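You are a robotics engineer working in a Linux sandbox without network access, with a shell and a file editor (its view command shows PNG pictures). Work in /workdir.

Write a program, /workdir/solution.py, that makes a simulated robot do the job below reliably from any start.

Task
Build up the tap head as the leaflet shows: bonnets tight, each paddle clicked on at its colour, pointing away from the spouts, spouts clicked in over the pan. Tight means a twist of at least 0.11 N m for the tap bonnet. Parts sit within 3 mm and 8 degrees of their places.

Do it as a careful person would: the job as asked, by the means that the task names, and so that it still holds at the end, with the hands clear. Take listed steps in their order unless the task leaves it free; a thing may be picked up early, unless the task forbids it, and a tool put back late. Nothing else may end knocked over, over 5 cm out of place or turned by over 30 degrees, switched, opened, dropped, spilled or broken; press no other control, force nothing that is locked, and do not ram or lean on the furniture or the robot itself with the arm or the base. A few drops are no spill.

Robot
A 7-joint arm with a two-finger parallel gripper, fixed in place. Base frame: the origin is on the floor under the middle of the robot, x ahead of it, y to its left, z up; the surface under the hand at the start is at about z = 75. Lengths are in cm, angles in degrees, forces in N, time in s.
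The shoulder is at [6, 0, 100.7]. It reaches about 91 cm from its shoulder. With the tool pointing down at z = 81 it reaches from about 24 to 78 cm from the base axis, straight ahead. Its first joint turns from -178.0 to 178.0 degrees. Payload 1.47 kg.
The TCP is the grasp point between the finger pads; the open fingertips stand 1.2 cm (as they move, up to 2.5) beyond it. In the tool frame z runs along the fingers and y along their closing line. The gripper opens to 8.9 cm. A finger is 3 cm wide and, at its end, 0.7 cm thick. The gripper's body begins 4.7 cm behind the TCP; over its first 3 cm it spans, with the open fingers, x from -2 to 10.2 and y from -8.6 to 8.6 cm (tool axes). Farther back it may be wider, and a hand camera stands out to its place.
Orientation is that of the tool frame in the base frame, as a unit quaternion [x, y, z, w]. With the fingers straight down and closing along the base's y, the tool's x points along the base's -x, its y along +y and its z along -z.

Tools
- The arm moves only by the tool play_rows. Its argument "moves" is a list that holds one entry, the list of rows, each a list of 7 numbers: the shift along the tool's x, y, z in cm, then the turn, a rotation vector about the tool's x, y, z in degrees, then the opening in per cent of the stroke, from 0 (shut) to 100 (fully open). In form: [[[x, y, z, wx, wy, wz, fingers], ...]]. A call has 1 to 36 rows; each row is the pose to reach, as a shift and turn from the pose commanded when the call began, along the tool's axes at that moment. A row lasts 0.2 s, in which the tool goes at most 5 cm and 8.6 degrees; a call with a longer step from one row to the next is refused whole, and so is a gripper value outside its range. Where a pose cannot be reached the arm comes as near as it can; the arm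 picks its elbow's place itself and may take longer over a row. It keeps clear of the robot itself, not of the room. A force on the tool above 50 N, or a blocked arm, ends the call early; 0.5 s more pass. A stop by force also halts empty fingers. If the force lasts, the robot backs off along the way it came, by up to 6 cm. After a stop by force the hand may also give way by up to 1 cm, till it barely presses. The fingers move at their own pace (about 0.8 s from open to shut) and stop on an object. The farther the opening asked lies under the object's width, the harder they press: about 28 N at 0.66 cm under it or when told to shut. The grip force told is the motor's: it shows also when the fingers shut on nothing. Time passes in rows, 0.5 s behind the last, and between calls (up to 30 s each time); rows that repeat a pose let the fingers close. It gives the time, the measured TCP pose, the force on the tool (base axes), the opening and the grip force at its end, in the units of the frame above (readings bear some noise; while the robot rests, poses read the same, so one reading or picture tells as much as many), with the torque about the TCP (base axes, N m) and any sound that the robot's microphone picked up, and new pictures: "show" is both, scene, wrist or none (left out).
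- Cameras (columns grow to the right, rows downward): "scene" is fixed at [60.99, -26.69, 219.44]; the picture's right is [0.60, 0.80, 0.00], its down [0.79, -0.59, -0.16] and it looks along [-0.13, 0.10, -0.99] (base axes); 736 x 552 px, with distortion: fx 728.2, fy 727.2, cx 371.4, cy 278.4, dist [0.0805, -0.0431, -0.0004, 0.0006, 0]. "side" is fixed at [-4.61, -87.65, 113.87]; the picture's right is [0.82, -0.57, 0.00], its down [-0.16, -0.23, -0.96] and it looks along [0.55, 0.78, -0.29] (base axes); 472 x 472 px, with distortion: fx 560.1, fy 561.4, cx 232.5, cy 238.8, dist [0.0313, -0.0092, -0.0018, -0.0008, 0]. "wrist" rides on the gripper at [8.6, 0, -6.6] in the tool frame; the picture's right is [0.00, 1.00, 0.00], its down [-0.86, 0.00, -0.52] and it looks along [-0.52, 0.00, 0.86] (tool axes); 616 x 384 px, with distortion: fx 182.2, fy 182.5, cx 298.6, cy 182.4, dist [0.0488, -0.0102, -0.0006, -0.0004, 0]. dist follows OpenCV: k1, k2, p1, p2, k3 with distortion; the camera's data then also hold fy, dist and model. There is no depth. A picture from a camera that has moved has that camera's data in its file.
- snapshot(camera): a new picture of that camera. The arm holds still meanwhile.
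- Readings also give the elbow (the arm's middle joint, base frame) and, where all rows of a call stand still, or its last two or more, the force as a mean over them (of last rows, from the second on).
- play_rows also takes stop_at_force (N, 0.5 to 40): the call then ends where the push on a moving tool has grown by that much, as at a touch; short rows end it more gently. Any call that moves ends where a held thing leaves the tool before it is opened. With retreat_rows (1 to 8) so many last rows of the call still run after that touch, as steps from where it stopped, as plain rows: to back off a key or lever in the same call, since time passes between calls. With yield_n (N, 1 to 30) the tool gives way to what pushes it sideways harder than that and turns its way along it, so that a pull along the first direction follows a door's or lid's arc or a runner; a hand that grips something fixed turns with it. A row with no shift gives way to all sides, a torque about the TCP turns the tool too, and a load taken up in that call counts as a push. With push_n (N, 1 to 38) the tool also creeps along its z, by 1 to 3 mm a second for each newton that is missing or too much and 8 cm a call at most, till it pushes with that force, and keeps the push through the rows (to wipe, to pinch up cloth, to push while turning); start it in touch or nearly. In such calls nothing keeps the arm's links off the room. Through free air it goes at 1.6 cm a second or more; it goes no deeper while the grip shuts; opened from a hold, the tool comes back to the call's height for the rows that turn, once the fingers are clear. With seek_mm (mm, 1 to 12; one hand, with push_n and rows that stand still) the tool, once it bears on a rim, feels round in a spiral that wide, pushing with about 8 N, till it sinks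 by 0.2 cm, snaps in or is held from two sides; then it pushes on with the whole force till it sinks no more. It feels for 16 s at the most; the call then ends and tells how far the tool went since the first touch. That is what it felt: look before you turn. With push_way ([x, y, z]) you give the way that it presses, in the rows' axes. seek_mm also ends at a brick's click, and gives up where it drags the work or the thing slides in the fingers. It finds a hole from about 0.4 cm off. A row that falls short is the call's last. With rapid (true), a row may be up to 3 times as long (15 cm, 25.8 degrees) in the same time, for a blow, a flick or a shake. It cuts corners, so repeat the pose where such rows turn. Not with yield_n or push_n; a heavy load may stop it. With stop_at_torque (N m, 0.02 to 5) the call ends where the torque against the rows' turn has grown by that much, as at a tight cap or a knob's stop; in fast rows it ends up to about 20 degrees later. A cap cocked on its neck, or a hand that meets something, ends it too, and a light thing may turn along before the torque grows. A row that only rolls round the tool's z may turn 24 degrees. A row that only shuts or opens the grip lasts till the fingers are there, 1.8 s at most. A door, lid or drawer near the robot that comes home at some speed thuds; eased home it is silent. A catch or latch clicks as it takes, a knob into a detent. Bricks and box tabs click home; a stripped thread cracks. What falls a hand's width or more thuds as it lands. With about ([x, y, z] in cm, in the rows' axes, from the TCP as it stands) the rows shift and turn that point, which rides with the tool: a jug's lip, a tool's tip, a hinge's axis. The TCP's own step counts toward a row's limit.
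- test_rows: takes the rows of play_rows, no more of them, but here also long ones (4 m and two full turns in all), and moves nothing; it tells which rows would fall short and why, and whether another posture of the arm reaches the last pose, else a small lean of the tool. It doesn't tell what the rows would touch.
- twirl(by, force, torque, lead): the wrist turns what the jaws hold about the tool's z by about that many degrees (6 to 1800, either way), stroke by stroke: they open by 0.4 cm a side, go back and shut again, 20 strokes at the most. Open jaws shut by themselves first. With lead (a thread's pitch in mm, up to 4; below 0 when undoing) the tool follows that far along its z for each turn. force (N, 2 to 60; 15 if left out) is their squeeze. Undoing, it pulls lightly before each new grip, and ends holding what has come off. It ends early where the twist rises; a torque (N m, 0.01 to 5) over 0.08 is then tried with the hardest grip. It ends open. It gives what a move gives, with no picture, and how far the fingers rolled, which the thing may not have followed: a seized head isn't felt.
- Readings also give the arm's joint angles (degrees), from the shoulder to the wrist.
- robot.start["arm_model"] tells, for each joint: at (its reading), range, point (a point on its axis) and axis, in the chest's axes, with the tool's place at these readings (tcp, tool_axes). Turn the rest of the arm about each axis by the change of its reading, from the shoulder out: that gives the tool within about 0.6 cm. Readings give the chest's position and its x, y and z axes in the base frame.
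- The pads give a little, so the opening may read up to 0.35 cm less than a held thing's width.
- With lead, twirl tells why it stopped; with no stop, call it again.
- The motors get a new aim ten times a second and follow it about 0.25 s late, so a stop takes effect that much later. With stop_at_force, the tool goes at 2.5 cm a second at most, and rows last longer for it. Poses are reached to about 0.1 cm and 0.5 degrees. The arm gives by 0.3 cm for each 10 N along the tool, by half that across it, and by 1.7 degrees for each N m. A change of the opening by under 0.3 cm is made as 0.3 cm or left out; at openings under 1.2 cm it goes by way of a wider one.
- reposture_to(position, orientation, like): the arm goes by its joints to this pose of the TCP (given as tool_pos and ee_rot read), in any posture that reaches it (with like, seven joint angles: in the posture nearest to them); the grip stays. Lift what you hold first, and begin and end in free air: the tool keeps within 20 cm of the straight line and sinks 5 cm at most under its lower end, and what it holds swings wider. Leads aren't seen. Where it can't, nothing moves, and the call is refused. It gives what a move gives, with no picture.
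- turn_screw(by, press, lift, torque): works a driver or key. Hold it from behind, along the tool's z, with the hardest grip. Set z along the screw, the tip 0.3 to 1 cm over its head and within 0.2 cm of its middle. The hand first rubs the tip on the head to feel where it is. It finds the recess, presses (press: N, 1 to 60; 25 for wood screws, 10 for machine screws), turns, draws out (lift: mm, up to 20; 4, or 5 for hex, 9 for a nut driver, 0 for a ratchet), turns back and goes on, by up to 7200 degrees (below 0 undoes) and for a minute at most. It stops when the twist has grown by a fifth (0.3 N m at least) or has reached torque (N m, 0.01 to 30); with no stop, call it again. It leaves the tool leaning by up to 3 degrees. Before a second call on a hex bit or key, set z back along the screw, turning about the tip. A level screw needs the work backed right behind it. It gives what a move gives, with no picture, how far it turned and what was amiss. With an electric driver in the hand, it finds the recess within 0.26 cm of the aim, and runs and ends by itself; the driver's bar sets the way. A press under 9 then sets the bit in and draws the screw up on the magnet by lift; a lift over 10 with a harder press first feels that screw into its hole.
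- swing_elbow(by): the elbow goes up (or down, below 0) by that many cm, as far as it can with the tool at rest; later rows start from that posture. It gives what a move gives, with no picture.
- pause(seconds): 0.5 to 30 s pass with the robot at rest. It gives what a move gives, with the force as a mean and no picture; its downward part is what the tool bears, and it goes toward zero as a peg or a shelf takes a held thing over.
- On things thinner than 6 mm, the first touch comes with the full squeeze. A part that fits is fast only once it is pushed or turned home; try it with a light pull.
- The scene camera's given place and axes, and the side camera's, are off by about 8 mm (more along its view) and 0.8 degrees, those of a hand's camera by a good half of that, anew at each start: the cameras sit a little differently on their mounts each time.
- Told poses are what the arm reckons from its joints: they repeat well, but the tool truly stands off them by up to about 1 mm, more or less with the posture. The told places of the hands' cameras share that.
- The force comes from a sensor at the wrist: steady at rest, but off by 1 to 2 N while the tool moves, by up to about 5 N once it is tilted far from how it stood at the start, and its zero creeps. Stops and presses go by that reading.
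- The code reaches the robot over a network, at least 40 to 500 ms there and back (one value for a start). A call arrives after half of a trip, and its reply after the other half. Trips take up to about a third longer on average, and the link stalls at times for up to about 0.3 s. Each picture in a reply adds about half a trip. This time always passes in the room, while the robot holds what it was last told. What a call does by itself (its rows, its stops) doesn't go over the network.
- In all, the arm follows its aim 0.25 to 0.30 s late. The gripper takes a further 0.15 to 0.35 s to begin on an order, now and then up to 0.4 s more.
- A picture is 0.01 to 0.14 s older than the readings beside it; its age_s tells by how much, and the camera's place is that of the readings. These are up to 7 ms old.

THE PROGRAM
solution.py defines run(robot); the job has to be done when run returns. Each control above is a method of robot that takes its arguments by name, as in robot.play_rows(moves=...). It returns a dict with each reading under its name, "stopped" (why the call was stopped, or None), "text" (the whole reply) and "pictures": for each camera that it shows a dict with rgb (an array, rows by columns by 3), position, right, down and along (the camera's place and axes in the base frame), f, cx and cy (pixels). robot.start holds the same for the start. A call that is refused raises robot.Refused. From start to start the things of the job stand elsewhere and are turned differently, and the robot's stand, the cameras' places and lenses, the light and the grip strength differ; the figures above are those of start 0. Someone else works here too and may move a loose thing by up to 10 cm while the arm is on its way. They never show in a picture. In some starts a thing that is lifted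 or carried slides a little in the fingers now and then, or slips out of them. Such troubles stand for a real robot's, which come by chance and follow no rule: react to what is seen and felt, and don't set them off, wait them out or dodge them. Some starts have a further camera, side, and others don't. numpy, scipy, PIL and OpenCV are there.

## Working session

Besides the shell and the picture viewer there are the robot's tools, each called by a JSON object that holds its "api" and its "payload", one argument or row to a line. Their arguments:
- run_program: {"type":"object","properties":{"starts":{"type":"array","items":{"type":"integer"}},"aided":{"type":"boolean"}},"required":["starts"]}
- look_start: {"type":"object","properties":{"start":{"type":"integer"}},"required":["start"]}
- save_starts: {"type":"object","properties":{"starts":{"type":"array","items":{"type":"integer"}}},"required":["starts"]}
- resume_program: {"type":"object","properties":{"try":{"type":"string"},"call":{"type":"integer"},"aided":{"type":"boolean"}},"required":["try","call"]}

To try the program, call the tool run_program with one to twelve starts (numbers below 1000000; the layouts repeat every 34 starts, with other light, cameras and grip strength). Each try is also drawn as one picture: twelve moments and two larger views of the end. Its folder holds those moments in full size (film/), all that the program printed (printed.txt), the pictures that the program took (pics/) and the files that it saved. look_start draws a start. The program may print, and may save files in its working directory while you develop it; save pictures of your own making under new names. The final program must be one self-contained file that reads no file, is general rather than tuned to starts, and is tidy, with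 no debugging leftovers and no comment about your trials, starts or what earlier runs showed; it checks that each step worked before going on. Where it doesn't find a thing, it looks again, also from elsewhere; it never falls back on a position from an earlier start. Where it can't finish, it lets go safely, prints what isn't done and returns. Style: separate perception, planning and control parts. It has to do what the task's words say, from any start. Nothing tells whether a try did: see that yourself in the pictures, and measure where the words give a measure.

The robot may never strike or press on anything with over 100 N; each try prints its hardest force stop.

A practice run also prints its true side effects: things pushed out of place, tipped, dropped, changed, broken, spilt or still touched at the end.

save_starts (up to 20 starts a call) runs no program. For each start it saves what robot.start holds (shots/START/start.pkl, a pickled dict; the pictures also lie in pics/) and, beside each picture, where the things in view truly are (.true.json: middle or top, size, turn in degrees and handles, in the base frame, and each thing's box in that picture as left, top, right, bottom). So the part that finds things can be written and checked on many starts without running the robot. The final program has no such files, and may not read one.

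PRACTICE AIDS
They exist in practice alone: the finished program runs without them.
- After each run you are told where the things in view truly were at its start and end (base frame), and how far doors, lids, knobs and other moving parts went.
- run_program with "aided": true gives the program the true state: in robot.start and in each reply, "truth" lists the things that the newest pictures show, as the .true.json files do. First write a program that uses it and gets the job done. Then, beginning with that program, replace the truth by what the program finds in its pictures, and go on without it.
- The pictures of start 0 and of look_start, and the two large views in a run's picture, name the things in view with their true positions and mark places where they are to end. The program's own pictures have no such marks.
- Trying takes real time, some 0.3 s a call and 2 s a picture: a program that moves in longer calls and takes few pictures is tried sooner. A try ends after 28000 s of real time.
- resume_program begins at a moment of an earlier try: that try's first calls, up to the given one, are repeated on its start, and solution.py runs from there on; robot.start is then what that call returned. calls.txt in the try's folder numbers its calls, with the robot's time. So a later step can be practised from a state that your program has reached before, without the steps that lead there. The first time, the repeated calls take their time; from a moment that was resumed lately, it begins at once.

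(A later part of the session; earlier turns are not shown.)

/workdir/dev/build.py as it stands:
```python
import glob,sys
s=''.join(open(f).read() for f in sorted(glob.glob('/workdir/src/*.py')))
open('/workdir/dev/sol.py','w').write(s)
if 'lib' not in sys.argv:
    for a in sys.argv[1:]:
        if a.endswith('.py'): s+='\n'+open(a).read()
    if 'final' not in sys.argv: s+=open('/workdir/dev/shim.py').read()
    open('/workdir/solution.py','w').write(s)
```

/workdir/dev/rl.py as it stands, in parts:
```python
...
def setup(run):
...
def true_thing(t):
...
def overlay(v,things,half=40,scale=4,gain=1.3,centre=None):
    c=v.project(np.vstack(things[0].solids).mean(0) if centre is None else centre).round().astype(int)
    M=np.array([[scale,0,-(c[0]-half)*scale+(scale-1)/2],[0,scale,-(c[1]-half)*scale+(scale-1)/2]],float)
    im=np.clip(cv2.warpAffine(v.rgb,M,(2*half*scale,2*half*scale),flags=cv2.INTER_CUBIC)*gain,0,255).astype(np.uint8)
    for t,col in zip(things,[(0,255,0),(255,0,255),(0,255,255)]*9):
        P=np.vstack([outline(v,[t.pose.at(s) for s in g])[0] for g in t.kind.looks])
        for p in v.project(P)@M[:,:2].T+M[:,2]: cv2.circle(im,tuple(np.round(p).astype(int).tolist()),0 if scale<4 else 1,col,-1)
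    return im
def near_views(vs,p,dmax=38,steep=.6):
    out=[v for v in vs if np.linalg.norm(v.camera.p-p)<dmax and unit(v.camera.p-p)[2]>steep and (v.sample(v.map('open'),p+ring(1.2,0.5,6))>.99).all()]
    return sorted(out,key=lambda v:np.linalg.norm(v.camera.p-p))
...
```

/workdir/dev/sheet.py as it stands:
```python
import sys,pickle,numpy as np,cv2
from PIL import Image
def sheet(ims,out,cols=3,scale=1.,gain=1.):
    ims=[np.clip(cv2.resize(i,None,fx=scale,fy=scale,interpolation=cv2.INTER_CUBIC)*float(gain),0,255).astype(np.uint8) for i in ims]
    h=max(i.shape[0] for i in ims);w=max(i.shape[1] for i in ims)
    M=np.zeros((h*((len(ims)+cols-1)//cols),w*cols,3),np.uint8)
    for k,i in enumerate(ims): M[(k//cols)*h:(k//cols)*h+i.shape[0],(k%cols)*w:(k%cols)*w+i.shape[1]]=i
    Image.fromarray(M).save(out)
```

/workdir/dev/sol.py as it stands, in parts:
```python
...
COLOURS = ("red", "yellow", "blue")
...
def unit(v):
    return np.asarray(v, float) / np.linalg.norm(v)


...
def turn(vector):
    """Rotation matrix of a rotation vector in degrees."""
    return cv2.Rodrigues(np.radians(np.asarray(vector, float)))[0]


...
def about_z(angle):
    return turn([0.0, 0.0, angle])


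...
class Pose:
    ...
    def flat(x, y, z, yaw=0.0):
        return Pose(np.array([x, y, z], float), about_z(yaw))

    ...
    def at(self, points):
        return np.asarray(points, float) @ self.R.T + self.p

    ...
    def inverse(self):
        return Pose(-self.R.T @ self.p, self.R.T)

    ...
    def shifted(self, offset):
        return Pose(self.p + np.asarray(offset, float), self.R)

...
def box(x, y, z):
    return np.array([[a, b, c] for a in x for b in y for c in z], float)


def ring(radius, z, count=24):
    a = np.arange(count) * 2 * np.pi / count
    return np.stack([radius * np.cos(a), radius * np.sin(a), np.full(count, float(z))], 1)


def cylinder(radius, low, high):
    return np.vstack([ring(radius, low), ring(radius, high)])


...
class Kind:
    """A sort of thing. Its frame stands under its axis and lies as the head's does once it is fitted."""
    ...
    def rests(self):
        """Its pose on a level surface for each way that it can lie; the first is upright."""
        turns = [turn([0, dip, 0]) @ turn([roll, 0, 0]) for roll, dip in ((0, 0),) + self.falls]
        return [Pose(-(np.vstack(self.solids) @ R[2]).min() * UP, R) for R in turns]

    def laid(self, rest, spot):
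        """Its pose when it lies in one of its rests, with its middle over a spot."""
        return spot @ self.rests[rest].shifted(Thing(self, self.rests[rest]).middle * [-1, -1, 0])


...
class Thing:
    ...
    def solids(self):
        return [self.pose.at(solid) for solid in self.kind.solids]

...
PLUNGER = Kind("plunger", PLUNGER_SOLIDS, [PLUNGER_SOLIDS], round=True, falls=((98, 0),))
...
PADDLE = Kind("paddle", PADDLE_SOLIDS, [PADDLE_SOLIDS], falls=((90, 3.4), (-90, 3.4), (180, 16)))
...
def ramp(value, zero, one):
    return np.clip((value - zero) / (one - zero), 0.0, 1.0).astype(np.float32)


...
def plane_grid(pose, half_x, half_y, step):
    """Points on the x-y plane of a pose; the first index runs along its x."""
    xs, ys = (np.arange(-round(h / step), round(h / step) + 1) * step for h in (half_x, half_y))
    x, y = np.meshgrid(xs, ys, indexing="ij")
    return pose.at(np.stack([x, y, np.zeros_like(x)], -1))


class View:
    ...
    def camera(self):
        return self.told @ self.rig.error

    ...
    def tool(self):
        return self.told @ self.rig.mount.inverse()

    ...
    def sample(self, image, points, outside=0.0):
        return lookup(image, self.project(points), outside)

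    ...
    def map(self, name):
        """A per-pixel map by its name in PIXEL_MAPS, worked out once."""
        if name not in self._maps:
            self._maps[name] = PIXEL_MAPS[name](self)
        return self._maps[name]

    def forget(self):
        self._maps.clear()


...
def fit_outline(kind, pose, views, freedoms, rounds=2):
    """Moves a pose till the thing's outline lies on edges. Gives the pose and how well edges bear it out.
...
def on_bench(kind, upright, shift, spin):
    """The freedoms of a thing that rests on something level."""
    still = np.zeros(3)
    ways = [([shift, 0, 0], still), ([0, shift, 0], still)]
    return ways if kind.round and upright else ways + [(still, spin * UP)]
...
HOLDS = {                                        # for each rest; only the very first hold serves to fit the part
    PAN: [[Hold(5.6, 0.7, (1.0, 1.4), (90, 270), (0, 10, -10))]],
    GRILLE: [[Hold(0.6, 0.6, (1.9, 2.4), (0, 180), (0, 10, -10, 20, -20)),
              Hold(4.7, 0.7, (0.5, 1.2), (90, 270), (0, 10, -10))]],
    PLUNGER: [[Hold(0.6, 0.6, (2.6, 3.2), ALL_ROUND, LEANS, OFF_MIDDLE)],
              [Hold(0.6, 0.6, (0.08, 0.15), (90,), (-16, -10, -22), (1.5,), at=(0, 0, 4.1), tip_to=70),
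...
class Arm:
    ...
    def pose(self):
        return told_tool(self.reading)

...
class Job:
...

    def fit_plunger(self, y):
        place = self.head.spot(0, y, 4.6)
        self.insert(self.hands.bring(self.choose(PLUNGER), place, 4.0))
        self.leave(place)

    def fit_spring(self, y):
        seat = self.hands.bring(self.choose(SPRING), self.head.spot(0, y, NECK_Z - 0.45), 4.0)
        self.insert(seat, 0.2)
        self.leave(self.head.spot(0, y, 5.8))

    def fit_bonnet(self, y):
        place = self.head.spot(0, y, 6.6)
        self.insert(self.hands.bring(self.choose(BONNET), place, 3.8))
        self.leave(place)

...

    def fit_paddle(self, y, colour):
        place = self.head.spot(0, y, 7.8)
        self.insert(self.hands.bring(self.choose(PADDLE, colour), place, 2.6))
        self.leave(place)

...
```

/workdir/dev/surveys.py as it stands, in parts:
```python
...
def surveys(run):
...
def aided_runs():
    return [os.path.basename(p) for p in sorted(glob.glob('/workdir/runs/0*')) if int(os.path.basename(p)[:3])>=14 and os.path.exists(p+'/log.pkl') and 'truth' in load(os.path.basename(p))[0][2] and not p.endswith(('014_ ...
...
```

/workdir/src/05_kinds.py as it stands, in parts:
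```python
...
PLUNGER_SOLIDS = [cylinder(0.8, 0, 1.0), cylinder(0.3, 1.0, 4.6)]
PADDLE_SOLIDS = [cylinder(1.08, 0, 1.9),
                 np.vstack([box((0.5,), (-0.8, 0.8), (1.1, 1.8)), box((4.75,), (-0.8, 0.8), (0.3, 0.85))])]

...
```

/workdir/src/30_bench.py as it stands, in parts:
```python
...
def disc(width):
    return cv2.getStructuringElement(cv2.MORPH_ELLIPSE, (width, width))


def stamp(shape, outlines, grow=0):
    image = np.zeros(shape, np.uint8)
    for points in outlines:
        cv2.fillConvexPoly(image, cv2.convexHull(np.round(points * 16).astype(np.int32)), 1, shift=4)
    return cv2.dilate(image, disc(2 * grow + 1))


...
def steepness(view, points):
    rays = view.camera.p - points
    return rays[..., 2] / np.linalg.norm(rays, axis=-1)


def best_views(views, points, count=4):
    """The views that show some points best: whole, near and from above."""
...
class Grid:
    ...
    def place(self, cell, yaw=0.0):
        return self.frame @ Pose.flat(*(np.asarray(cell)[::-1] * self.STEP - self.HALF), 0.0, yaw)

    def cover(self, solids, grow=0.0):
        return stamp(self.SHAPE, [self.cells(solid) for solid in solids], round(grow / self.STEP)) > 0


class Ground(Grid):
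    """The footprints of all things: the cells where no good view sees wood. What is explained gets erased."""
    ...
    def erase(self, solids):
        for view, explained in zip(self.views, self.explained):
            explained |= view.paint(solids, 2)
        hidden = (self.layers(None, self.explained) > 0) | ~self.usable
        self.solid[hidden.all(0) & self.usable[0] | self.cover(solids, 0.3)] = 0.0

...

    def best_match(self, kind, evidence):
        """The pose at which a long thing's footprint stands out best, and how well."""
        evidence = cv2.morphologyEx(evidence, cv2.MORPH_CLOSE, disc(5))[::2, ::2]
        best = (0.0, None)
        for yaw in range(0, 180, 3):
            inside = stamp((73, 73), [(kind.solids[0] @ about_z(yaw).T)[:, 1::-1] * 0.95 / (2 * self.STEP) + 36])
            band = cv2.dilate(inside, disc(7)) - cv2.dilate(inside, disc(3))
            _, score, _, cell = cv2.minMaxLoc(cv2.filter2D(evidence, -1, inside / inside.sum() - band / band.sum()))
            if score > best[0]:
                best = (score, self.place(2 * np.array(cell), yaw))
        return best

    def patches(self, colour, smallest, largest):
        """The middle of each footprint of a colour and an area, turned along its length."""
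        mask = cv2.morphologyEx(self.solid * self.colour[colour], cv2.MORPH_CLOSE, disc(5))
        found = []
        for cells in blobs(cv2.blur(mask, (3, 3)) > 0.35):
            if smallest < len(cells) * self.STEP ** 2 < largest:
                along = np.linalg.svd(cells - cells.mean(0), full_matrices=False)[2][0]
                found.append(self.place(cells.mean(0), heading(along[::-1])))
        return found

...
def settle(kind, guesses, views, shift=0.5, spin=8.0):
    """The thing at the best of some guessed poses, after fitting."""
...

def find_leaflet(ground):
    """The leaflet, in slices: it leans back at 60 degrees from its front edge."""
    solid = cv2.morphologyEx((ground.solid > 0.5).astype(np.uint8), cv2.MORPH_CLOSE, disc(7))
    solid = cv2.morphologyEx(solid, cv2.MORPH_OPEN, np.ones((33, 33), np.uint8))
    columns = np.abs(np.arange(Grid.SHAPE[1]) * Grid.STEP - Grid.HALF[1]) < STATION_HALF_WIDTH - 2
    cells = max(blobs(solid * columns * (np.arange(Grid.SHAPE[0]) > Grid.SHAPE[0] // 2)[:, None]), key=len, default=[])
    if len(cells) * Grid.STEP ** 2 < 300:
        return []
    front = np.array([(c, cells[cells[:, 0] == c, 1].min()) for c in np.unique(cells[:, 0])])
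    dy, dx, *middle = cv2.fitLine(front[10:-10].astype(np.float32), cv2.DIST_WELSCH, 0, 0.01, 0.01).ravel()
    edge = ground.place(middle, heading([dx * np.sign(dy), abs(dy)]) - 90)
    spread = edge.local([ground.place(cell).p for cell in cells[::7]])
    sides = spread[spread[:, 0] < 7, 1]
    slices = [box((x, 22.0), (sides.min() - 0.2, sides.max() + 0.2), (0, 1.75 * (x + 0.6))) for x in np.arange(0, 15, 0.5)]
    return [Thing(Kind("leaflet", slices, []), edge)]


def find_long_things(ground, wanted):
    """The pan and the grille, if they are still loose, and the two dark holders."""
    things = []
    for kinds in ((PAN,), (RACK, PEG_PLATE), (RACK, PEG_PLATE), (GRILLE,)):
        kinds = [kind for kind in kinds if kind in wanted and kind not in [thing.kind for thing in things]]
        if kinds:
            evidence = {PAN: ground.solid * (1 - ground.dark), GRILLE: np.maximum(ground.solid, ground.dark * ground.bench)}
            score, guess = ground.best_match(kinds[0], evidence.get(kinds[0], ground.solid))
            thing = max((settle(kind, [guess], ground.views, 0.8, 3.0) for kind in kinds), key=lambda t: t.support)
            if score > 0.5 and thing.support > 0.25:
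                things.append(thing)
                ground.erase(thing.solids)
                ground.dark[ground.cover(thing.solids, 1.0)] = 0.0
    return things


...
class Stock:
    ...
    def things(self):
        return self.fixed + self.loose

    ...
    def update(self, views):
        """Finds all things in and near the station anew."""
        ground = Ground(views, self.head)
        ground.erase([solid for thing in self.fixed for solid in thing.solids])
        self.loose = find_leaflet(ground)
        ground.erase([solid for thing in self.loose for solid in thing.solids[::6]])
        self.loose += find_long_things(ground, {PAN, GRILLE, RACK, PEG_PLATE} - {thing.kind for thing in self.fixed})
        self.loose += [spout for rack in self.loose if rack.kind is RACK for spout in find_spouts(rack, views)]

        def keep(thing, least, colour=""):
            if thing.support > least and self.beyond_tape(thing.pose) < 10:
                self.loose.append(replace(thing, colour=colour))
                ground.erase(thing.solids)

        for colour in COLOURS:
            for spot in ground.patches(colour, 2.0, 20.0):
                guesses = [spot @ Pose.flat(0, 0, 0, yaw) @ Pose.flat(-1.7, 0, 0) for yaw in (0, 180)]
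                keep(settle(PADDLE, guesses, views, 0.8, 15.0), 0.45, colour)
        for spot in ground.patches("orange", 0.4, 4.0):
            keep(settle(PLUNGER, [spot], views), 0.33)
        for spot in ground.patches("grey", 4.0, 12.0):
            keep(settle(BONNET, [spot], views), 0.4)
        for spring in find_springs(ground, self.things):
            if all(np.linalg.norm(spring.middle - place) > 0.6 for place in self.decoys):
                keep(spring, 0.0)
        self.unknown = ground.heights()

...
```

View /workdir/v/a.png

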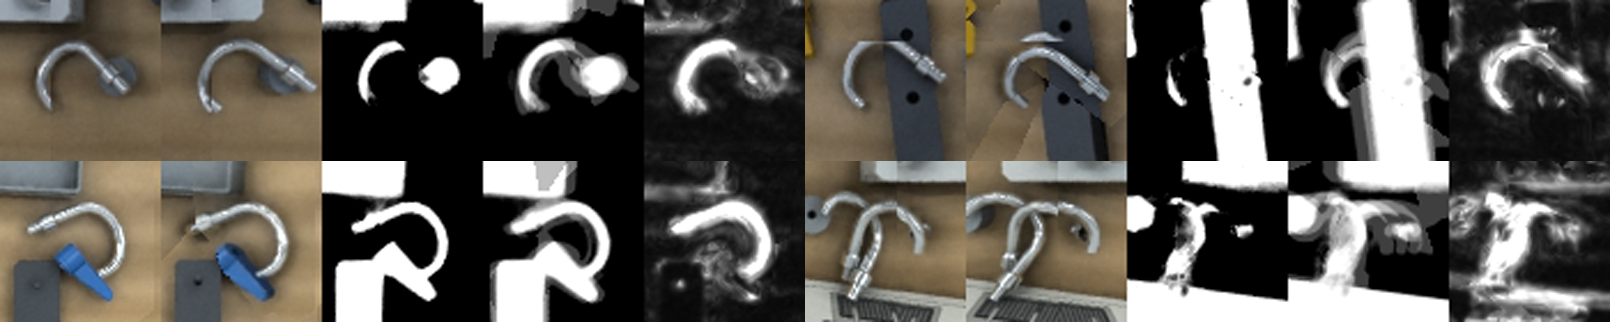

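```bash
cd /workdir
python - <<'E'
def sub(f,a,b,n=1):
    s=open(f).read(); assert s.count(a)>=1,(f,a); open(f,'w').write(s.replace(a,b) if n==0 else s.replace(a,b,n))
f='src/30_bench.py'
sub(f,'''            score, guess = ground.best_match(kinds[0], evidence.get(kinds[0], ground.solid))
            thing = max((settle(kind, [guess], ground.views, 0.8, 3.0) for kind in kinds), key=lambda t: t.support)
            if score > 0.5 and thing.support > 0.25:
                things.append(thing)
                ground.erase(thing.solids)
                ground.dark[ground.cover(thing.solids, 1.0)] = 0.0
''','''            for guess in islice(ground.matches(kinds[0], evidence.get(kinds[0], ground.solid)), 3):
                thing = max((settle(kind, [guess], ground.views, 0.8, 3.0) for kind in kinds), key=lambda t: t.support)
                if thing.support > 0.3:
                    things.append(thing)
                    ground.erase(thing.solids)
                    ground.dark[ground.cover(thing.solids, 1.0)] = 0.0
                    break
''')
s=open(f).read(); i=s.index('    def best_match'); j=s.index('    def patches')
s=s[:i]+'''    def matches(self, kind, evidence):
        """The poses at which a long thing's footprint stands out, the best first."""
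        evidence = cv2.morphologyEx(evidence, cv2.MORPH_CLOSE, disc(5))[::2, ::2]
        scores = []
        for yaw in range(0, 180, 3):
            inside = stamp((73, 73), [(kind.solids[0] @ about_z(yaw).T)[:, 1::-1] * 0.95 / (2 * self.STEP) + 36])
            band = cv2.dilate(inside, disc(7)) - cv2.dilate(inside, disc(3))
            scores.append(cv2.filter2D(evidence, -1, inside / inside.sum() - band / band.sum()))
        best = np.max(scores, 0)
        while best.max() > 0.45:
            column, row = cv2.minMaxLoc(best)[3]
            yield self.place((2 * column, 2 * row), 3 * np.argmax([score[row, column] for score in scores]))
            cv2.circle(best, (column, row), 8, 0.0, -1)

'''+s[j:]
s=s.replace('''                guesses = [spot @ Pose.flat(0, 0, 0, yaw) @ Pose.flat(-1.7, 0, 0) for yaw in (0, 180)]
''','''                guesses = [PADDLE.laid(rest, spot @ Pose.flat(0, 0, 0, yaw)) for rest in range(4) for yaw in (0, 180)]
''').replace('''            keep(settle(PLUNGER, [spot], views), 0.33)
''','''            lying = [spot @ Pose.flat(0, 0, 0, yaw) @ PLUNGER.rests[1].shifted([0, 0.5, 0]) for yaw in range(0, 360, 20)]
            keep(settle(PLUNGER, [spot] + lying, views, 0.5, 12.0), 0.33)
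''')
open(f,'w').write(s)
E
python dev/build.py lib; cat > /tmp/a.py <<'E'
from rl import *
from surveys import *
import time
def f(run):
    out=[]
    S=list(surveys(run))
    for k,g,head,rig,T,fixed,kin in (S[-1:] if '021' in run else S[:1]):
        gr=Ground(g,head); gr.erase([s for t in fixed for s in t.solids])
        TT={tuple(t['centre']):t for v in g for t in v.truth}
        def near(p,n): return min([t for t in TT.values() if n in t['name']],key=lambda t:np.linalg.norm(np.array(t['centre'])[:2]-p[:2]))
        for colour in COLOURS:
            for spot in gr.patches(colour,2,20):
                t=near(spot.p,'paddle')
                if np.linalg.norm(np.array(t['centre'])[:2]-spot.p[:2])<2:
                    sc=[settle(PADDLE,[PADDLE.laid(r,spot@Pose.flat(0,0,0,y)) for y in (0,180)],g,.8,15.).support for r in range(4)]
                    out.append(('paddle',t['tilt'],np.round(sc,2),run))
        for spot in gr.patches('orange',.4,4):
            t=near(spot.p,'plunger')
            if np.linalg.norm(np.array(t['centre'])[:2]-spot.p[:2])<2.5:
                lying = [spot @ Pose.flat(0, 0, 0, yaw) @ PLUNGER.rests[1].shifted([0, 0.5, 0]) for yaw in range(0, 360, 20)]
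                out.append(('plunger',t['tilt'],np.round([settle(PLUNGER,x,g,.5,12.).support for x in ([spot],lying)],2),run))
        for v in g: v.forget()
    return out
from multiprocessing import Pool
cv2.setNumThreads(1)
with Pool(2,maxtasksperchild=1) as p: R=sum(p.map(f,aided_runs()[14:],1),[])
for n in ('paddle','plunger'):
    U=sorted([r for r in R if r[0]==n and r[1]<20],key=lambda r:r[2][0]-r[2][1:].max()); print(n,len(U),[ (r[2].tolist()) for r in U[:5]],np.median([r[2] for r in U],0))
    for r in R:
        if r[0]==n and r[1]>=20: print(r)
E
time dev/py /tmp/a.py
```

```text
paddle 93 [[0.7, 0.59, 0.62, 0.76], [0.69, 0.63, 0.55, 0.72], [0.78, 0.54, 0.55, 0.75], [0.65, 0.46, 0.44, 0.62], [0.78, 0.52, 0.54, 0.75]] [0.69 0.51 0.5  0.6 ]
('paddle', 90, array([0.47, 0.51, 0.51, 0.44]), '021_start0')
('paddle', 164, array([0.71, 0.52, 0.58, 0.65]), '021_start0')
('paddle', 90, array([0.34, 0.35, 0.36, 0.37]), '021_start0')
('paddle', 90, array([0.54, 0.62, 0.57, 0.5 ]), '021_start105')
('paddle', 164, array([0.73, 0.54, 0.5 , 0.72]), '021_start105')
('paddle', 89, array([0.63, 0.66, 0.68, 0.58]), '021_start105')
plunger 98 [[0.38, 0.31], [0.42, 0.33], [0.38, 0.29], [0.5, 0.4], [0.46, 0.36]] [0.475 0.28 ]
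('plunger', 98, array([0.29, 0.6 ]), '021_start105')
real	0m59.389s
user	1m44.945s
sys	0m9.759s
```

```bash
cd /workdir; cat > /tmp/a.py <<'E'
from rl import *
from surveys import *
ims=[]
for run,sel in (('021_start0',(1,)),('021_start105',(0,1,2)),('021_start1',(0,))):
    log,vs,rig,head=setup(run); g=[v for v in vs if 'survey' in v.where][-10:]
    TT=[t for t in {tuple(t['centre']):t for v in g for t in v.truth}.values() if 'paddle' in t['name']]
    for t in TT:
        if COLOURS.index(t['name'].split()[0]) not in sel: continue
        c=np.array(t['centre']); spot=Pose.flat(c[0],c[1],75,t['yaw'])
        same=[v for v in vs if v.truth and any(u['centre']==t['centre'] for u in v.truth)]
        V=near_views(same,c)[:4]
        rests=(0,) if t['tilt']<20 else (1,2) if t['tilt']<120 else (3,)
        th=settle(PADDLE,[PADDLE.laid(r,spot@Pose.flat(0,0,0,y)) for r in rests for y in (0,90,180,270)],V,.8,15.)
        print(t['name'],t['tilt'],th.rest,round(th.support,2),[round(np.linalg.norm(v.camera.p-c)) for v in V])
        ims+=[overlay(v,[th],half=int(720/np.linalg.norm(v.camera.p-c)),scale=3,gain=1.4) for v in V]
ims=[cv2.resize(i,(200,200),interpolation=cv2.INTER_CUBIC) for i in ims]
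sheet(ims,'v/a.png',8,1,1.)
E
dev/py /tmp/a.py
```

```text
yellow tap paddle 164 3 0.65 [18, 19, 22, 22]
red tap paddle 90 1 0.54 [18, 19, 19, 19]
yellow tap paddle 164 3 0.71 [19, 21, 21, 22]
blue tap paddle 89 2 0.57 [17, 17, 26, 30]
red tap paddle 0 0 0.69 [24, 28, 28, 33]
```

View /workdir/v/a.png

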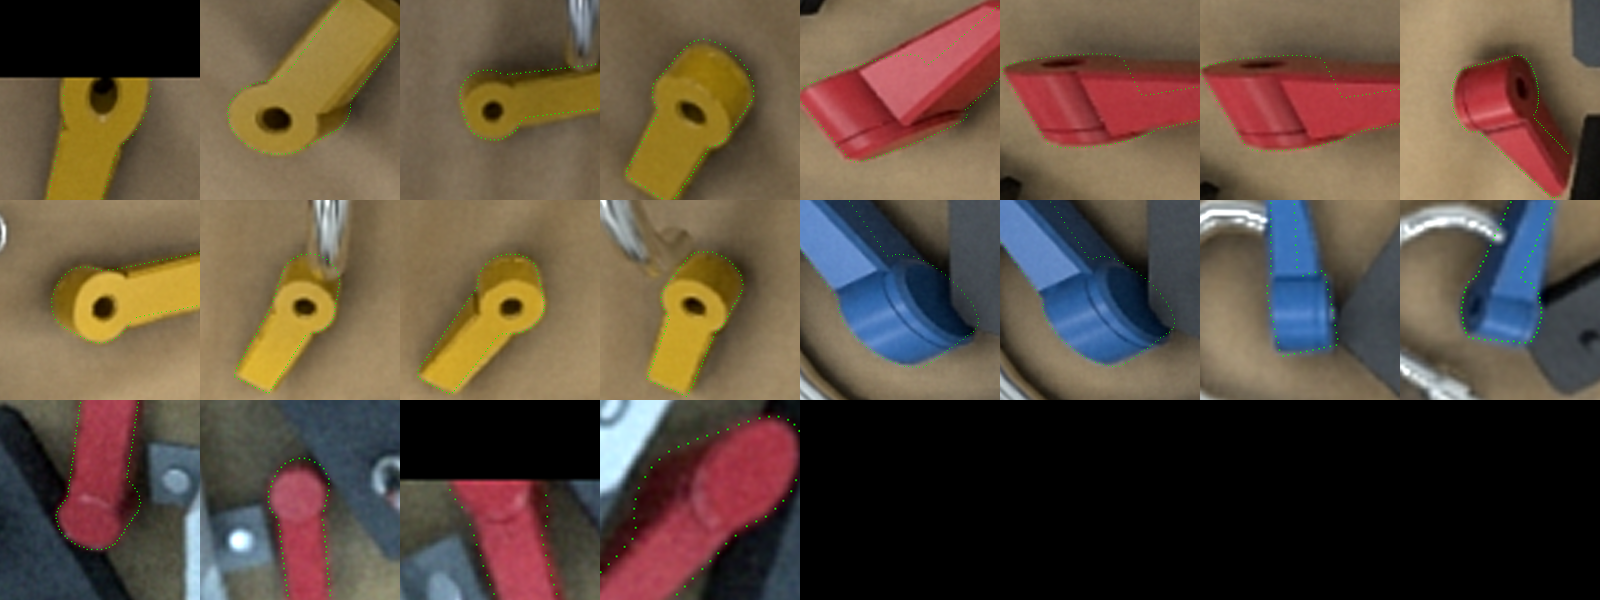

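```bash
cd /workdir; cat > /tmp/a.py <<'E'
from rl import *
from surveys import *
from scipy.optimize import minimize
D=[]
for run in ('021_start0','021_start105','021_start1','021_start115'):
    log,vs,rig,head=setup(run)
    TT=[t for t in {tuple(t['centre']):t for v in vs for t in v.truth or []}.values() if 'paddle' in t['name'] and t['centre'][2]<76.1]
    for t in TT:
        c=np.array(t['centre']); spot=Pose.flat(c[0],c[1],75,t['yaw'])
        V=near_views([v for v in vs if v.truth and any(u['centre']==t['centre'] for u in v.truth)],c,26,.55)[:6]
        if len(V)<2: continue
        rests=(0,) if t['tilt']<20 else (1,2) if t['tilt']<120 else (3,)
        if rests==(0,) and sum(d[1]==0 for d in D)>=4: continue
        th=settle(PADDLE,[PADDLE.laid(r,spot@Pose.flat(0,0,0,y)) for r in rests for y in (0,90,180,270)],V,.8,15.)
        D.append([V,th.rest,th.pose@PADDLE.rests[th.rest].inverse(),t['tilt']])
    for v in vs:
        if not any(v in d[0] for d in D): v.rgb=None
print([(d[1],d[3],len(d[0])) for d in D])
def kind(p):
    r,h,top0,top1,L,w,b,dip=p
    S=[cylinder(r,0,h),np.vstack([box((0.5,),(-w,w),(b,top0)),box((L,),(-w,w),(b,top1))])]
    return Kind('p',S,[S],falls=((90,3.4),(-90,3.4),(180,dip)))
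def score(p,show=False):
    K=kind(p); s=[fit_outline(K,fr@K.rests[r],V,on_bench(K,True,.3,4),2)[1] for V,r,fr,_ in D]
    if show: print(np.round(p,2),np.round(s,2))
    return np.mean(s)
p=np.array([1.08,1.9,1.65,.7,4.75,.8,0,16]); best=score(p,1)
for it in range(2):
  for k in range(8):
    for d in (.12,-.12,.05,-.05):
        while True:
            q=p.copy(); q[k]+=d*(10 if k==7 else 1); s=score(q)
            if s>best+1e-4: p,best=q,s
            else: break
  score(p,1)
E
time dev/py /tmp/a.py
```

```text
[(0, 0, 3), (0, 0, 5), (0, 0, 4), (2, 90, 6), (3, 164, 6), (0, 0, 2), (1, 90, 6), (3, 164, 5), (2, 89, 3), (3, 164, 4)]
[ 1.08  1.9   1.65  0.7   4.75  0.8   0.   16.  ] [0.78 0.62 0.81 0.56 0.67 0.75 0.6  0.73 0.63 0.65]
[ 1.03  1.85  1.72  0.82  4.7   0.8   0.12 17.7 ] [0.77 0.68 0.83 0.58 0.69 0.75 0.62 0.78 0.67 0.64]
[ 1.08  1.8   1.72  0.82  4.7   0.8   0.12 17.  ] [0.79 0.68 0.83 0.58 0.68 0.77 0.61 0.78 0.67 0.65]
real	0m33.153s
user	1m2.545s
sys	0m0.471s
```

```bash
cd /workdir; python - <<'E'
def sub(f,a,b,n=1):
    s=open(f).read(); assert s.count(a)>=1,(f,a); open(f,'w').write(s.replace(a,b) if n==0 else s.replace(a,b,n))
sub('src/05_kinds.py','''PADDLE_SOLIDS = [cylinder(1.08, 0, 1.9),
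                 np.vstack([box((0.5,), (-0.8, 0.8), (1.1, 1.8)), box((4.75,), (-0.8, 0.8), (0.3, 0.85))])]''',
'''PADDLE_SOLIDS = [cylinder(1.08, 0, 1.85),
                 np.vstack([box((0.5,), (-0.8, 0.8), (0.08, 1.72)), box((4.72,), (-0.8, 0.8), (0.08, 0.82))])]''')
f='src/30_bench.py'
sub(f,'''def find_leaflet(''','''def hole_shows(pose, views):
    """How much darker than its rim the middle of a paddle hub's face at a pose is, in the views that face it."""
    depths = [0.0]
    for view in views:
        if unit(view.camera.p - pose.p) @ pose.R[:, 2] > 0.35:
            middle = view.sample(view.map("light"), plane_grid(pose, 0.3, 0.3, 0.15)).min()
            depths.append(1 - middle / (np.median(view.sample(view.map("light"), pose.at(ring(0.72, 0)))) + 1))
    return float(np.mean(depths[1:] or depths))


def likeliest_paddle(paddles, views):
    """Of some fitted paddles the likeliest. They look much alike either way up, but for the hole under the hub."""
    def likelihood(paddle):
        near = best_views(views, paddle.middle[None], 6)
        under, top = paddle.pose @ Pose(np.zeros(3), turn([180, 0, 0])), paddle.pose @ Pose.flat(0, 0, 1.85)
        return paddle.support + 0.4 * (max(hole_shows(under, near) - 0.2, 0) - max(hole_shows(top, near) - 0.2, 0))

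    return max(paddles, key=likelihood)


def find_paddle(spot, views):
    """The paddle, lying in any way, whose footprint has its middle and its length at a spot."""
    turned = [spot, spot @ Pose.flat(0, 0, 0, 180)]
    return likeliest_paddle([settle(PADDLE, [PADDLE.laid(rest, place) for place in turned], views, 0.8, 15.0)
                             for rest in range(len(PADDLE.rests))], views)


def find_plunger(spot, views):
    """The plunger, standing or lying, whose cup is at a spot."""
    lying = [spot @ Pose.flat(0, 0, 0, yaw) @ PLUNGER.rests[1].shifted([0, 0.5, 0]) for yaw in range(0, 360, 20)]
    return settle(PLUNGER, [spot] + lying, views, 0.5, 12.0)


def find_leaflet(''')
s=open(f).read(); i=s.index('                guesses = [PADDLE.laid(rest, spot @'); j=s.index('        for spot in ground.patches("grey"')
s=s[:i]+'''                keep(find_paddle(spot, views), 0.42, colour)
        for spot in ground.patches("orange", 0.4, 4.0):
            keep(find_plunger(spot, views), 0.32)
'''+s[j:]
open(f,'w').write(s)
E
python dev/build.py lib; cat > /tmp/a.py <<'E'
from rl import *
from surveys import *
def f(run):
    out=[]
    S=list(surveys(run))
    for k,g,head,rig,T,fixed,kin in (S[-1:] if '021' in run else S[:1]):
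        gr=Ground(g,head); gr.erase([s for t in fixed for s in t.solids])
        TT={tuple(t['centre']):t for v in g for t in v.truth}
        def near(p,n): return min([t for t in TT.values() if n in t['name']],key=lambda t:np.linalg.norm(np.array(t['centre'])[:2]-p[:2]))
        for colour in COLOURS:
            for spot in gr.patches(colour,2,20):
                t=near(spot.p,'paddle')
                if np.linalg.norm(np.array(t['centre'])[:2]-spot.p[:2])<2:
                    P=[settle(PADDLE,[PADDLE.laid(r,spot@Pose.flat(0,0,0,y)) for y in (0,180)],g,.8,15.) for r in range(4)]
                    nr=best_views(g,P[0].middle[None],6)
                    H=[(hole_shows(p.pose@Pose(np.zeros(3),turn([180,0,0])),nr),hole_shows(p.pose@Pose.flat(0,0,1.85),nr)) for p in P]
                    L=np.array([p.support+.4*(max(a-.2,0)-max(b-.2,0)) for p,(a,b) in zip(P,H)])
                    out.append((t['tilt'],L.round(2),np.round([p.support for p in P],2).tolist(),np.round(H,2).tolist(),run,colour))
        for v in g: v.forget()
    return out
from multiprocessing import Pool
cv2.setNumThreads(1)
with Pool(2,maxtasksperchild=1) as p: R=sum(p.map(f,aided_runs(),1),[])
U=sorted([r for r in R if r[0]<20],key=lambda r:r[1][0]-r[1][1:].max()); print(len(U),np.median([r[1] for r in U],0))
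for r in U[:6]+[r for r in R if r[0]>=20]: print(*r)
E
time dev/py /tmp/a.py
```

```text
135 [0.7  0.6  0.6  0.67]
0 [0.72 0.94 0.65 0.7 ] [0.72, 0.62, 0.63, 0.7] [[0.0, 0.21], [1.0, 0.22], [0.25, 0.0], [0.22, 0.0]] 017_start83 blue
0 [0.75 0.91 0.63 0.72] [0.77, 0.61, 0.63, 0.71] [[0.0, 0.24], [1.0, 0.25], [0.2, 0.0], [0.23, 0.0]] 019_start117 blue
0 [0.74 0.68 0.71 0.85] [0.8, 0.68, 0.71, 0.78] [[0.0, 0.36], [0.07, 0.0], [0.0, 0.11], [0.36, 0.0]] 019_start104 blue
0 [0.73 0.73 0.71 0.83] [0.79, 0.73, 0.71, 0.77] [[0.0, 0.35], [0.0, 0.1], [0.04, 0.0], [0.35, 0.0]] 019_start118 blue
0 [0.67 0.44 0.76 0.65] [0.67, 0.6, 0.61, 0.65] [[0.0, 0.03], [0.0, 0.6], [0.58, 0.0], [0.03, 0.0]] 018_start116 red
0 [0.58 0.61 0.65 0.63] [0.62, 0.61, 0.61, 0.59] [[0.0, 0.29], [0.0, 0.19], [0.31, 0.0], [0.3, 0.0]] 017_start80 yellow
90 [0.45 0.51 0.66 0.46] [0.45, 0.58, 0.59, 0.46] [[0.0, 0.04], [0.0, 0.35], [0.38, 0.0], [0.08, 0.0]] 021_start0 red
164 [0.49 0.61 0.75 0.95] [0.68, 0.66, 0.66, 0.7] [[0.0, 0.68], [0.21, 0.34], [0.41, 0.2], [0.83, 0.0]] 021_start0 yellow
90 [0.33 0.61 0.55 0.35] [0.34, 0.35, 0.35, 0.35] [[0.0, 0.23], [0.86, 0.0], [0.72, 0.2], [0.05, 0.0]] 021_start0 blue
90 [0.52 0.89 0.47 0.52] [0.52, 0.68, 0.67, 0.52] [[0.0, 0.08], [0.72, 0.0], [0.0, 0.72], [0.08, 0.0]] 021_start105 red
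164 [0.57 0.66 0.65 1.  ] [0.72, 0.66, 0.65, 0.76] [[0.0, 0.57], [0.18, 0.06], [0.07, 0.0], [0.79, 0.0]] 021_start105 yellow
89 [0.63 0.86 0.74 0.63] [0.63, 0.79, 0.79, 0.63] [[0.0, 0.09], [0.55, 0.37], [0.36, 0.47], [0.15, 0.0]] 021_start105 blue
real	0m59.147s
user	1m40.387s
sys	0m13.489s
```

```bash
cd /workdir; python - <<'E'
f='src/30_bench.py'
s=open(f).read(); i=s.index('def hole_shows'); j=s.index('def find_plunger')
s=s[:i]+'''def hole_shows(pose, views):
    """How surely, from 0 to 1, some views show a dark hole in the middle of a paddle hub's face at a pose."""
    depths = [0.0]
    centres = plane_grid(pose, 0.3, 0.3, 0.1).reshape(-1, 1, 3)
    for view in views:
        facing = unit(view.camera.p - pose.p) @ pose.R[:, 2]
        if facing > 0.3 and (view.sample(view.map("open"), pose.at(ring(1.1, 0))) > 0.99).all():
            hole, rim = (view.sample(view.map("light"), centres + ring(r, 0, 12) @ pose.R.T) for r in (0.14, 0.68))
            depths.append((1 - hole.mean(1) / (np.sort(rim, 1)[:, 1] + 1)).max())
    return float(ramp(np.max(depths), 0.15, 0.4))


def find_paddle(spot, views):
    """The paddle, lying in any way, whose footprint has its middle and its length at a spot."""
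    def likelihood(paddle):
        under, top = paddle.pose @ Pose(np.zeros(3), turn([180, 0, 0])), paddle.pose @ Pose.flat(0, 0, 1.85)
        return paddle.support + 0.2 * (hole_shows(under, near) - hole_shows(top, near)) + 0.05 * paddle.upright

    near, turned = best_views(views, spot.p[None]), [spot, spot @ Pose.flat(0, 0, 0, 180)]
    return max((settle(PADDLE, [PADDLE.laid(rest, place) for place in turned], views, 0.8, 15.0)
                for rest in range(len(PADDLE.rests))), key=likelihood)


'''+s[j:]
open(f,'w').write(s)
E
python dev/build.py lib; cat > /tmp/a.py <<'E'
from rl import *
from surveys import *
def ev(spot,g):
    P=[settle(PADDLE,[PADDLE.laid(r,spot@Pose.flat(0,0,0,y)) for y in (0,180)],g,.8,15.) for r in range(4)]
    nr=best_views(g,spot.p[None])
    H=[(hole_shows(p.pose@Pose(np.zeros(3),turn([180,0,0])),nr)-hole_shows(p.pose@Pose.flat(0,0,1.85),nr)) for p in P]
    L=np.array([p.support+.2*h+.05*p.upright for p,h in zip(P,H)])
    return L.round(2),np.round([p.support for p in P],2).tolist(),np.round(H,1).tolist()
def f(run):
    out=[]
    S=list(surveys(run))
    for k,g,head,rig,T,fixed,kin in (S[-1:] if '021' in run else S[:1]):
        gr=Ground(g,head); gr.erase([s for t in fixed for s in t.solids])
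        TT={tuple(t['centre']):t for v in g for t in v.truth}
        def near(p,n): return min([t for t in TT.values() if n in t['name']],key=lambda t:np.linalg.norm(np.array(t['centre'])[:2]-p[:2]))
        for colour in COLOURS:
            for spot in gr.patches(colour,2,20):
                t=near(spot.p,'paddle')
                if np.linalg.norm(np.array(t['centre'])[:2]-spot.p[:2])<2:
                    out.append(('S',t['tilt'],*ev(spot,g),run,colour))
                    if t['tilt']>20:
                        log,vs,rig,head=setup(run)
                        for v in near_views([v for v in vs if v.truth and any(u['centre']==t['centre'] for u in v.truth)],np.array(t['centre']),24,.7)[:3]: out.append(('C',t['tilt'],*ev(spot,[v]),run,colour,round(steepness(v,spot.p),2)))
        for v in g: v.forget()
    log,vs,rig,head=setup(run)
    for a,b in zip(vs,vs[1:]):
        if 'fit_paddle' in a.where and a.where.endswith('inspect>look') and b.where.endswith('take>look'):
            t=min([t for t in b.truth if 'paddle' in t['name']],key=lambda t:np.linalg.norm(t['centre']-b.tool.p)); th=true_thing(t); spot=Pose.flat(*th.middle[:2],75,th.pose.yaw)
            out+=[('C',0,*ev(spot,V),run,t['name'],len(V)) for V in ([a],[a,b])]
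    return out
from multiprocessing import Pool
cv2.setNumThreads(1)
with Pool(2,maxtasksperchild=1) as p: R=sum(p.map(f,aided_runs(),1),[])
for c in 'SC':
    U=sorted([r for r in R if r[1]<20 and r[0]==c],key=lambda r:r[2][0]-r[2][1:].max()); print(len(U),np.median([r[2] for r in U],0))
    for r in U[:4]: print(*r)
for r in R:
    if r[1]>=20: print(*r)
E
time dev/py /tmp/a.py
```

```text
135 [0.75 0.6  0.59 0.67]
S 0 [0.63 0.55 0.55 0.6 ] [0.58, 0.55, 0.55, 0.6] [0.0, 0.0, 0.0, 0.0] 015_start39 red
S 0 [0.72 0.6  0.59 0.68] [0.67, 0.6, 0.59, 0.68] [0.0, 0.0, 0.0, 0.0] 016_start0 red
S 0 [0.83 0.66 0.67 0.78] [0.78, 0.66, 0.67, 0.78] [0.0, 0.0, 0.0, 0.0] 014_start1 blue
S 0 [0.72 0.58 0.57 0.67] [0.67, 0.58, 0.57, 0.67] [0.0, 0.0, 0.0, 0.0] 015_start48 yellow
58 [0.855 0.51  0.51  0.77 ]
C 0 [0.81 0.53 0.52 0.76] [0.76, 0.53, 0.52, 0.76] [0.0, 0.0, 0.0, 0.0] 018_start102 red tap paddle 2
C 0 [0.78 0.49 0.5  0.73] [0.73, 0.49, 0.5, 0.73] [0.0, 0.0, 0.0, 0.0] 018_start113 red tap paddle 2
C 0 [0.91 0.59 0.59 0.86] [0.86, 0.59, 0.59, 0.86] [0.0, 0.0, 0.0, 0.0] 019_start115 blue tap paddle 2
C 0 [0.94 0.61 0.6  0.88] [0.89, 0.61, 0.6, 0.88] [0.0, 0.0, 0.0, 0.0] 016_start1 blue tap paddle 1
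S 90 [0.5  0.41 0.79 0.46] [0.45, 0.58, 0.59, 0.46] [0.0, -0.8, 1.0, 0.0] 021_start0 red
C 90 [0.52 0.61 0.59 0.46] [0.47, 0.61, 0.59, 0.46] [0.0, 0.0, 0.0, 0.0] 021_start0 red 0.88
C 90 [0.53 0.59 0.59 0.48] [0.48, 0.59, 0.59, 0.48] [0.0, 0.0, 0.0, 0.0] 021_start0 red 0.93
C 90 [0.6  0.44 0.84 0.59] [0.55, 0.64, 0.64, 0.59] [0.0, -1.0, 1.0, 0.0] 021_start0 red 0.89
S 164 [0.53 0.66 0.68 0.9 ] [0.68, 0.66, 0.66, 0.7] [-1.0, 0.0, 0.1, 1.0] 021_start0 yellow
C 164 [0.86 0.55 0.54 0.83] [0.81, 0.55, 0.54, 0.83] [0.0, 0.0, 0.0, 0.0] 021_start0 yellow 0.99
C 164 [0.52 0.49 0.47 0.9 ] [0.67, 0.49, 0.47, 0.7] [-1.0, 0.0, 0.0, 1.0] 021_start0 yellow 0.76
C 164 [0.54 0.73 0.71 0.92] [0.69, 0.73, 0.71, 0.72] [-1.0, 0.0, 0.0, 1.0] 021_start0 yellow 0.94
S 90 [0.39 0.55 0.35 0.35] [0.34, 0.35, 0.35, 0.35] [0.0, 1.0, 0.0, 0.0] 021_start0 blue
C 90 [0.49 0.6  0.32 0.44] [0.44, 0.6, 0.32, 0.44] [0.0, 0.0, 0.0, 0.0] 021_start0 blue 0.8
C 90 [0.75 0.79 0.81 0.69] [0.7, 0.79, 0.81, 0.69] [0.0, 0.0, 0.0, 0.0] 021_start0 blue 0.87
C 90 [0.6  0.56 0.59 0.59] [0.55, 0.56, 0.59, 0.59] [0.0, 0.0, 0.0, 0.0] 021_start0 blue 0.9
S 90 [0.57 0.88 0.47 0.52] [0.52, 0.68, 0.67, 0.52] [0.0, 1.0, -1.0, 0.0] 021_start105 red
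C 90 [0.52 0.63 0.58 0.43] [0.47, 0.63, 0.58, 0.43] [0.0, 0.0, 0.0, 0.0] 021_start105 red 0.72
C 90 [0.51 0.63 0.58 0.43] [0.46, 0.63, 0.58, 0.43] [0.0, 0.0, 0.0, 0.0] 021_start105 red 0.73
C 90 [0.61 0.66 0.64 0.54] [0.56, 0.66, 0.64, 0.54] [0.0, 0.0, 0.0, 0.0] 021_start105 red 0.96
S 164 [0.57 0.66 0.65 0.96] [0.72, 0.66, 0.65, 0.76] [-1.0, 0.0, 0.0, 1.0] 021_start105 yellow
C 164 [0.57 0.55 0.53 0.93] [0.72, 0.55, 0.53, 0.73] [-1.0, 0.0, 0.0, 1.0] 021_start105 yellow 0.95
C 164 [0.58 0.55 0.58 0.94] [0.73, 0.55, 0.58, 0.74] [-1.0, 0.0, 0.0, 1.0] 021_start105 yellow 0.93
C 164 [0.58 0.63 0.63 0.95] [0.73, 0.63, 0.63, 0.75] [-1.0, 0.0, 0.0, 1.0] 021_start105 yellow 0.91
S 89 [0.68 0.96 0.61 0.63] [0.63, 0.79, 0.79, 0.63] [0.0, 0.9, -0.9, 0.0] 021_start105 blue
C 89 [0.62 0.5  0.67 0.5 ] [0.57, 0.63, 0.6, 0.5] [0.0, -0.6, 0.3, 0.0] 021_start105 blue 0.8
C 89 [0.62 0.53 0.65 0.49] [0.57, 0.64, 0.62, 0.49] [0.0, -0.5, 0.1, 0.0] 021_start105 blue 0.81
real	1m16.853s
user	2m11.767s
sys	0m16.242s
```

```bash
cd /workdir; cat > /tmp/a.py <<'E'
from rl import *
ims=[]
for run in ('019_start104','019_start115','018_start102','019_start117'):
    log,vs,rig,head=setup(run)
    c=head.spot(0,8.5,7).p
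    def L(step): return [v for v in vs if step in v.where and v.where.endswith('leave>look')]
    def top(V): return sorted([v for v in V if (v.sample(v.map('open'),c+ring(1.5,0,6))>.99).all()],key=lambda v:-steepness(v,c)+np.linalg.norm(v.camera.p-c)/200)[0]
    p,s,b=L('fit_plunger'),L('fit_spring'),L('fit_bonnet')
    V=[top([v for v in vs if v.i<p[0].i-8]),p[0],top([v for v in vs if p[0].i<v.i<s[0].i-8]),s[0],top([v for v in vs if s[0].i<v.i<b[0].i-8]),b[0],[v for v in vs if v.where.endswith('tighten_bonnet>look')][1]]
    for v in V:
        d=np.linalg.norm(v.camera.p-c); im=overlay(v,[Thing(Kind('',[ring(.1,0)],[[ring(.05,0)]]),Pose.flat(*c))],half=int(480/d),scale=3,gain=1.3)
        im=cv2.resize(im,(210,210),interpolation=cv2.INTER_CUBIC); cv2.putText(im,f'{d:.0f} {np.degrees(np.arccos(steepness(v,c))):.0f}',(2,14),0,.5,(0,255,0)); ims.append(im)
sheet(ims,'v/a.png',7,1,1.)
E
dev/py /tmp/a.py
```

```text
Traceback (most recent call last):
  File "/tmp/a.py", line 9, in <module>
    V=[top([v for v in vs if v.i<p[0].i-8]),p[0],top([v for v in vs if p[0].i<v.i<s[0].i-8]),s[0],top([v for v in vs if s[0].i<v.i<b[0].i-8]),b[0],[v for v in vs if v.where.endswith('tighten_bonnet>look')][1]]
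                                                                                                                                                   ~~~~~~~~~~~~~~~~~~~~~~~~~~~~~~~~~~~~~~~~~~~~~~~~~~~~~~~~~~^^^
IndexError: list index out of range
```

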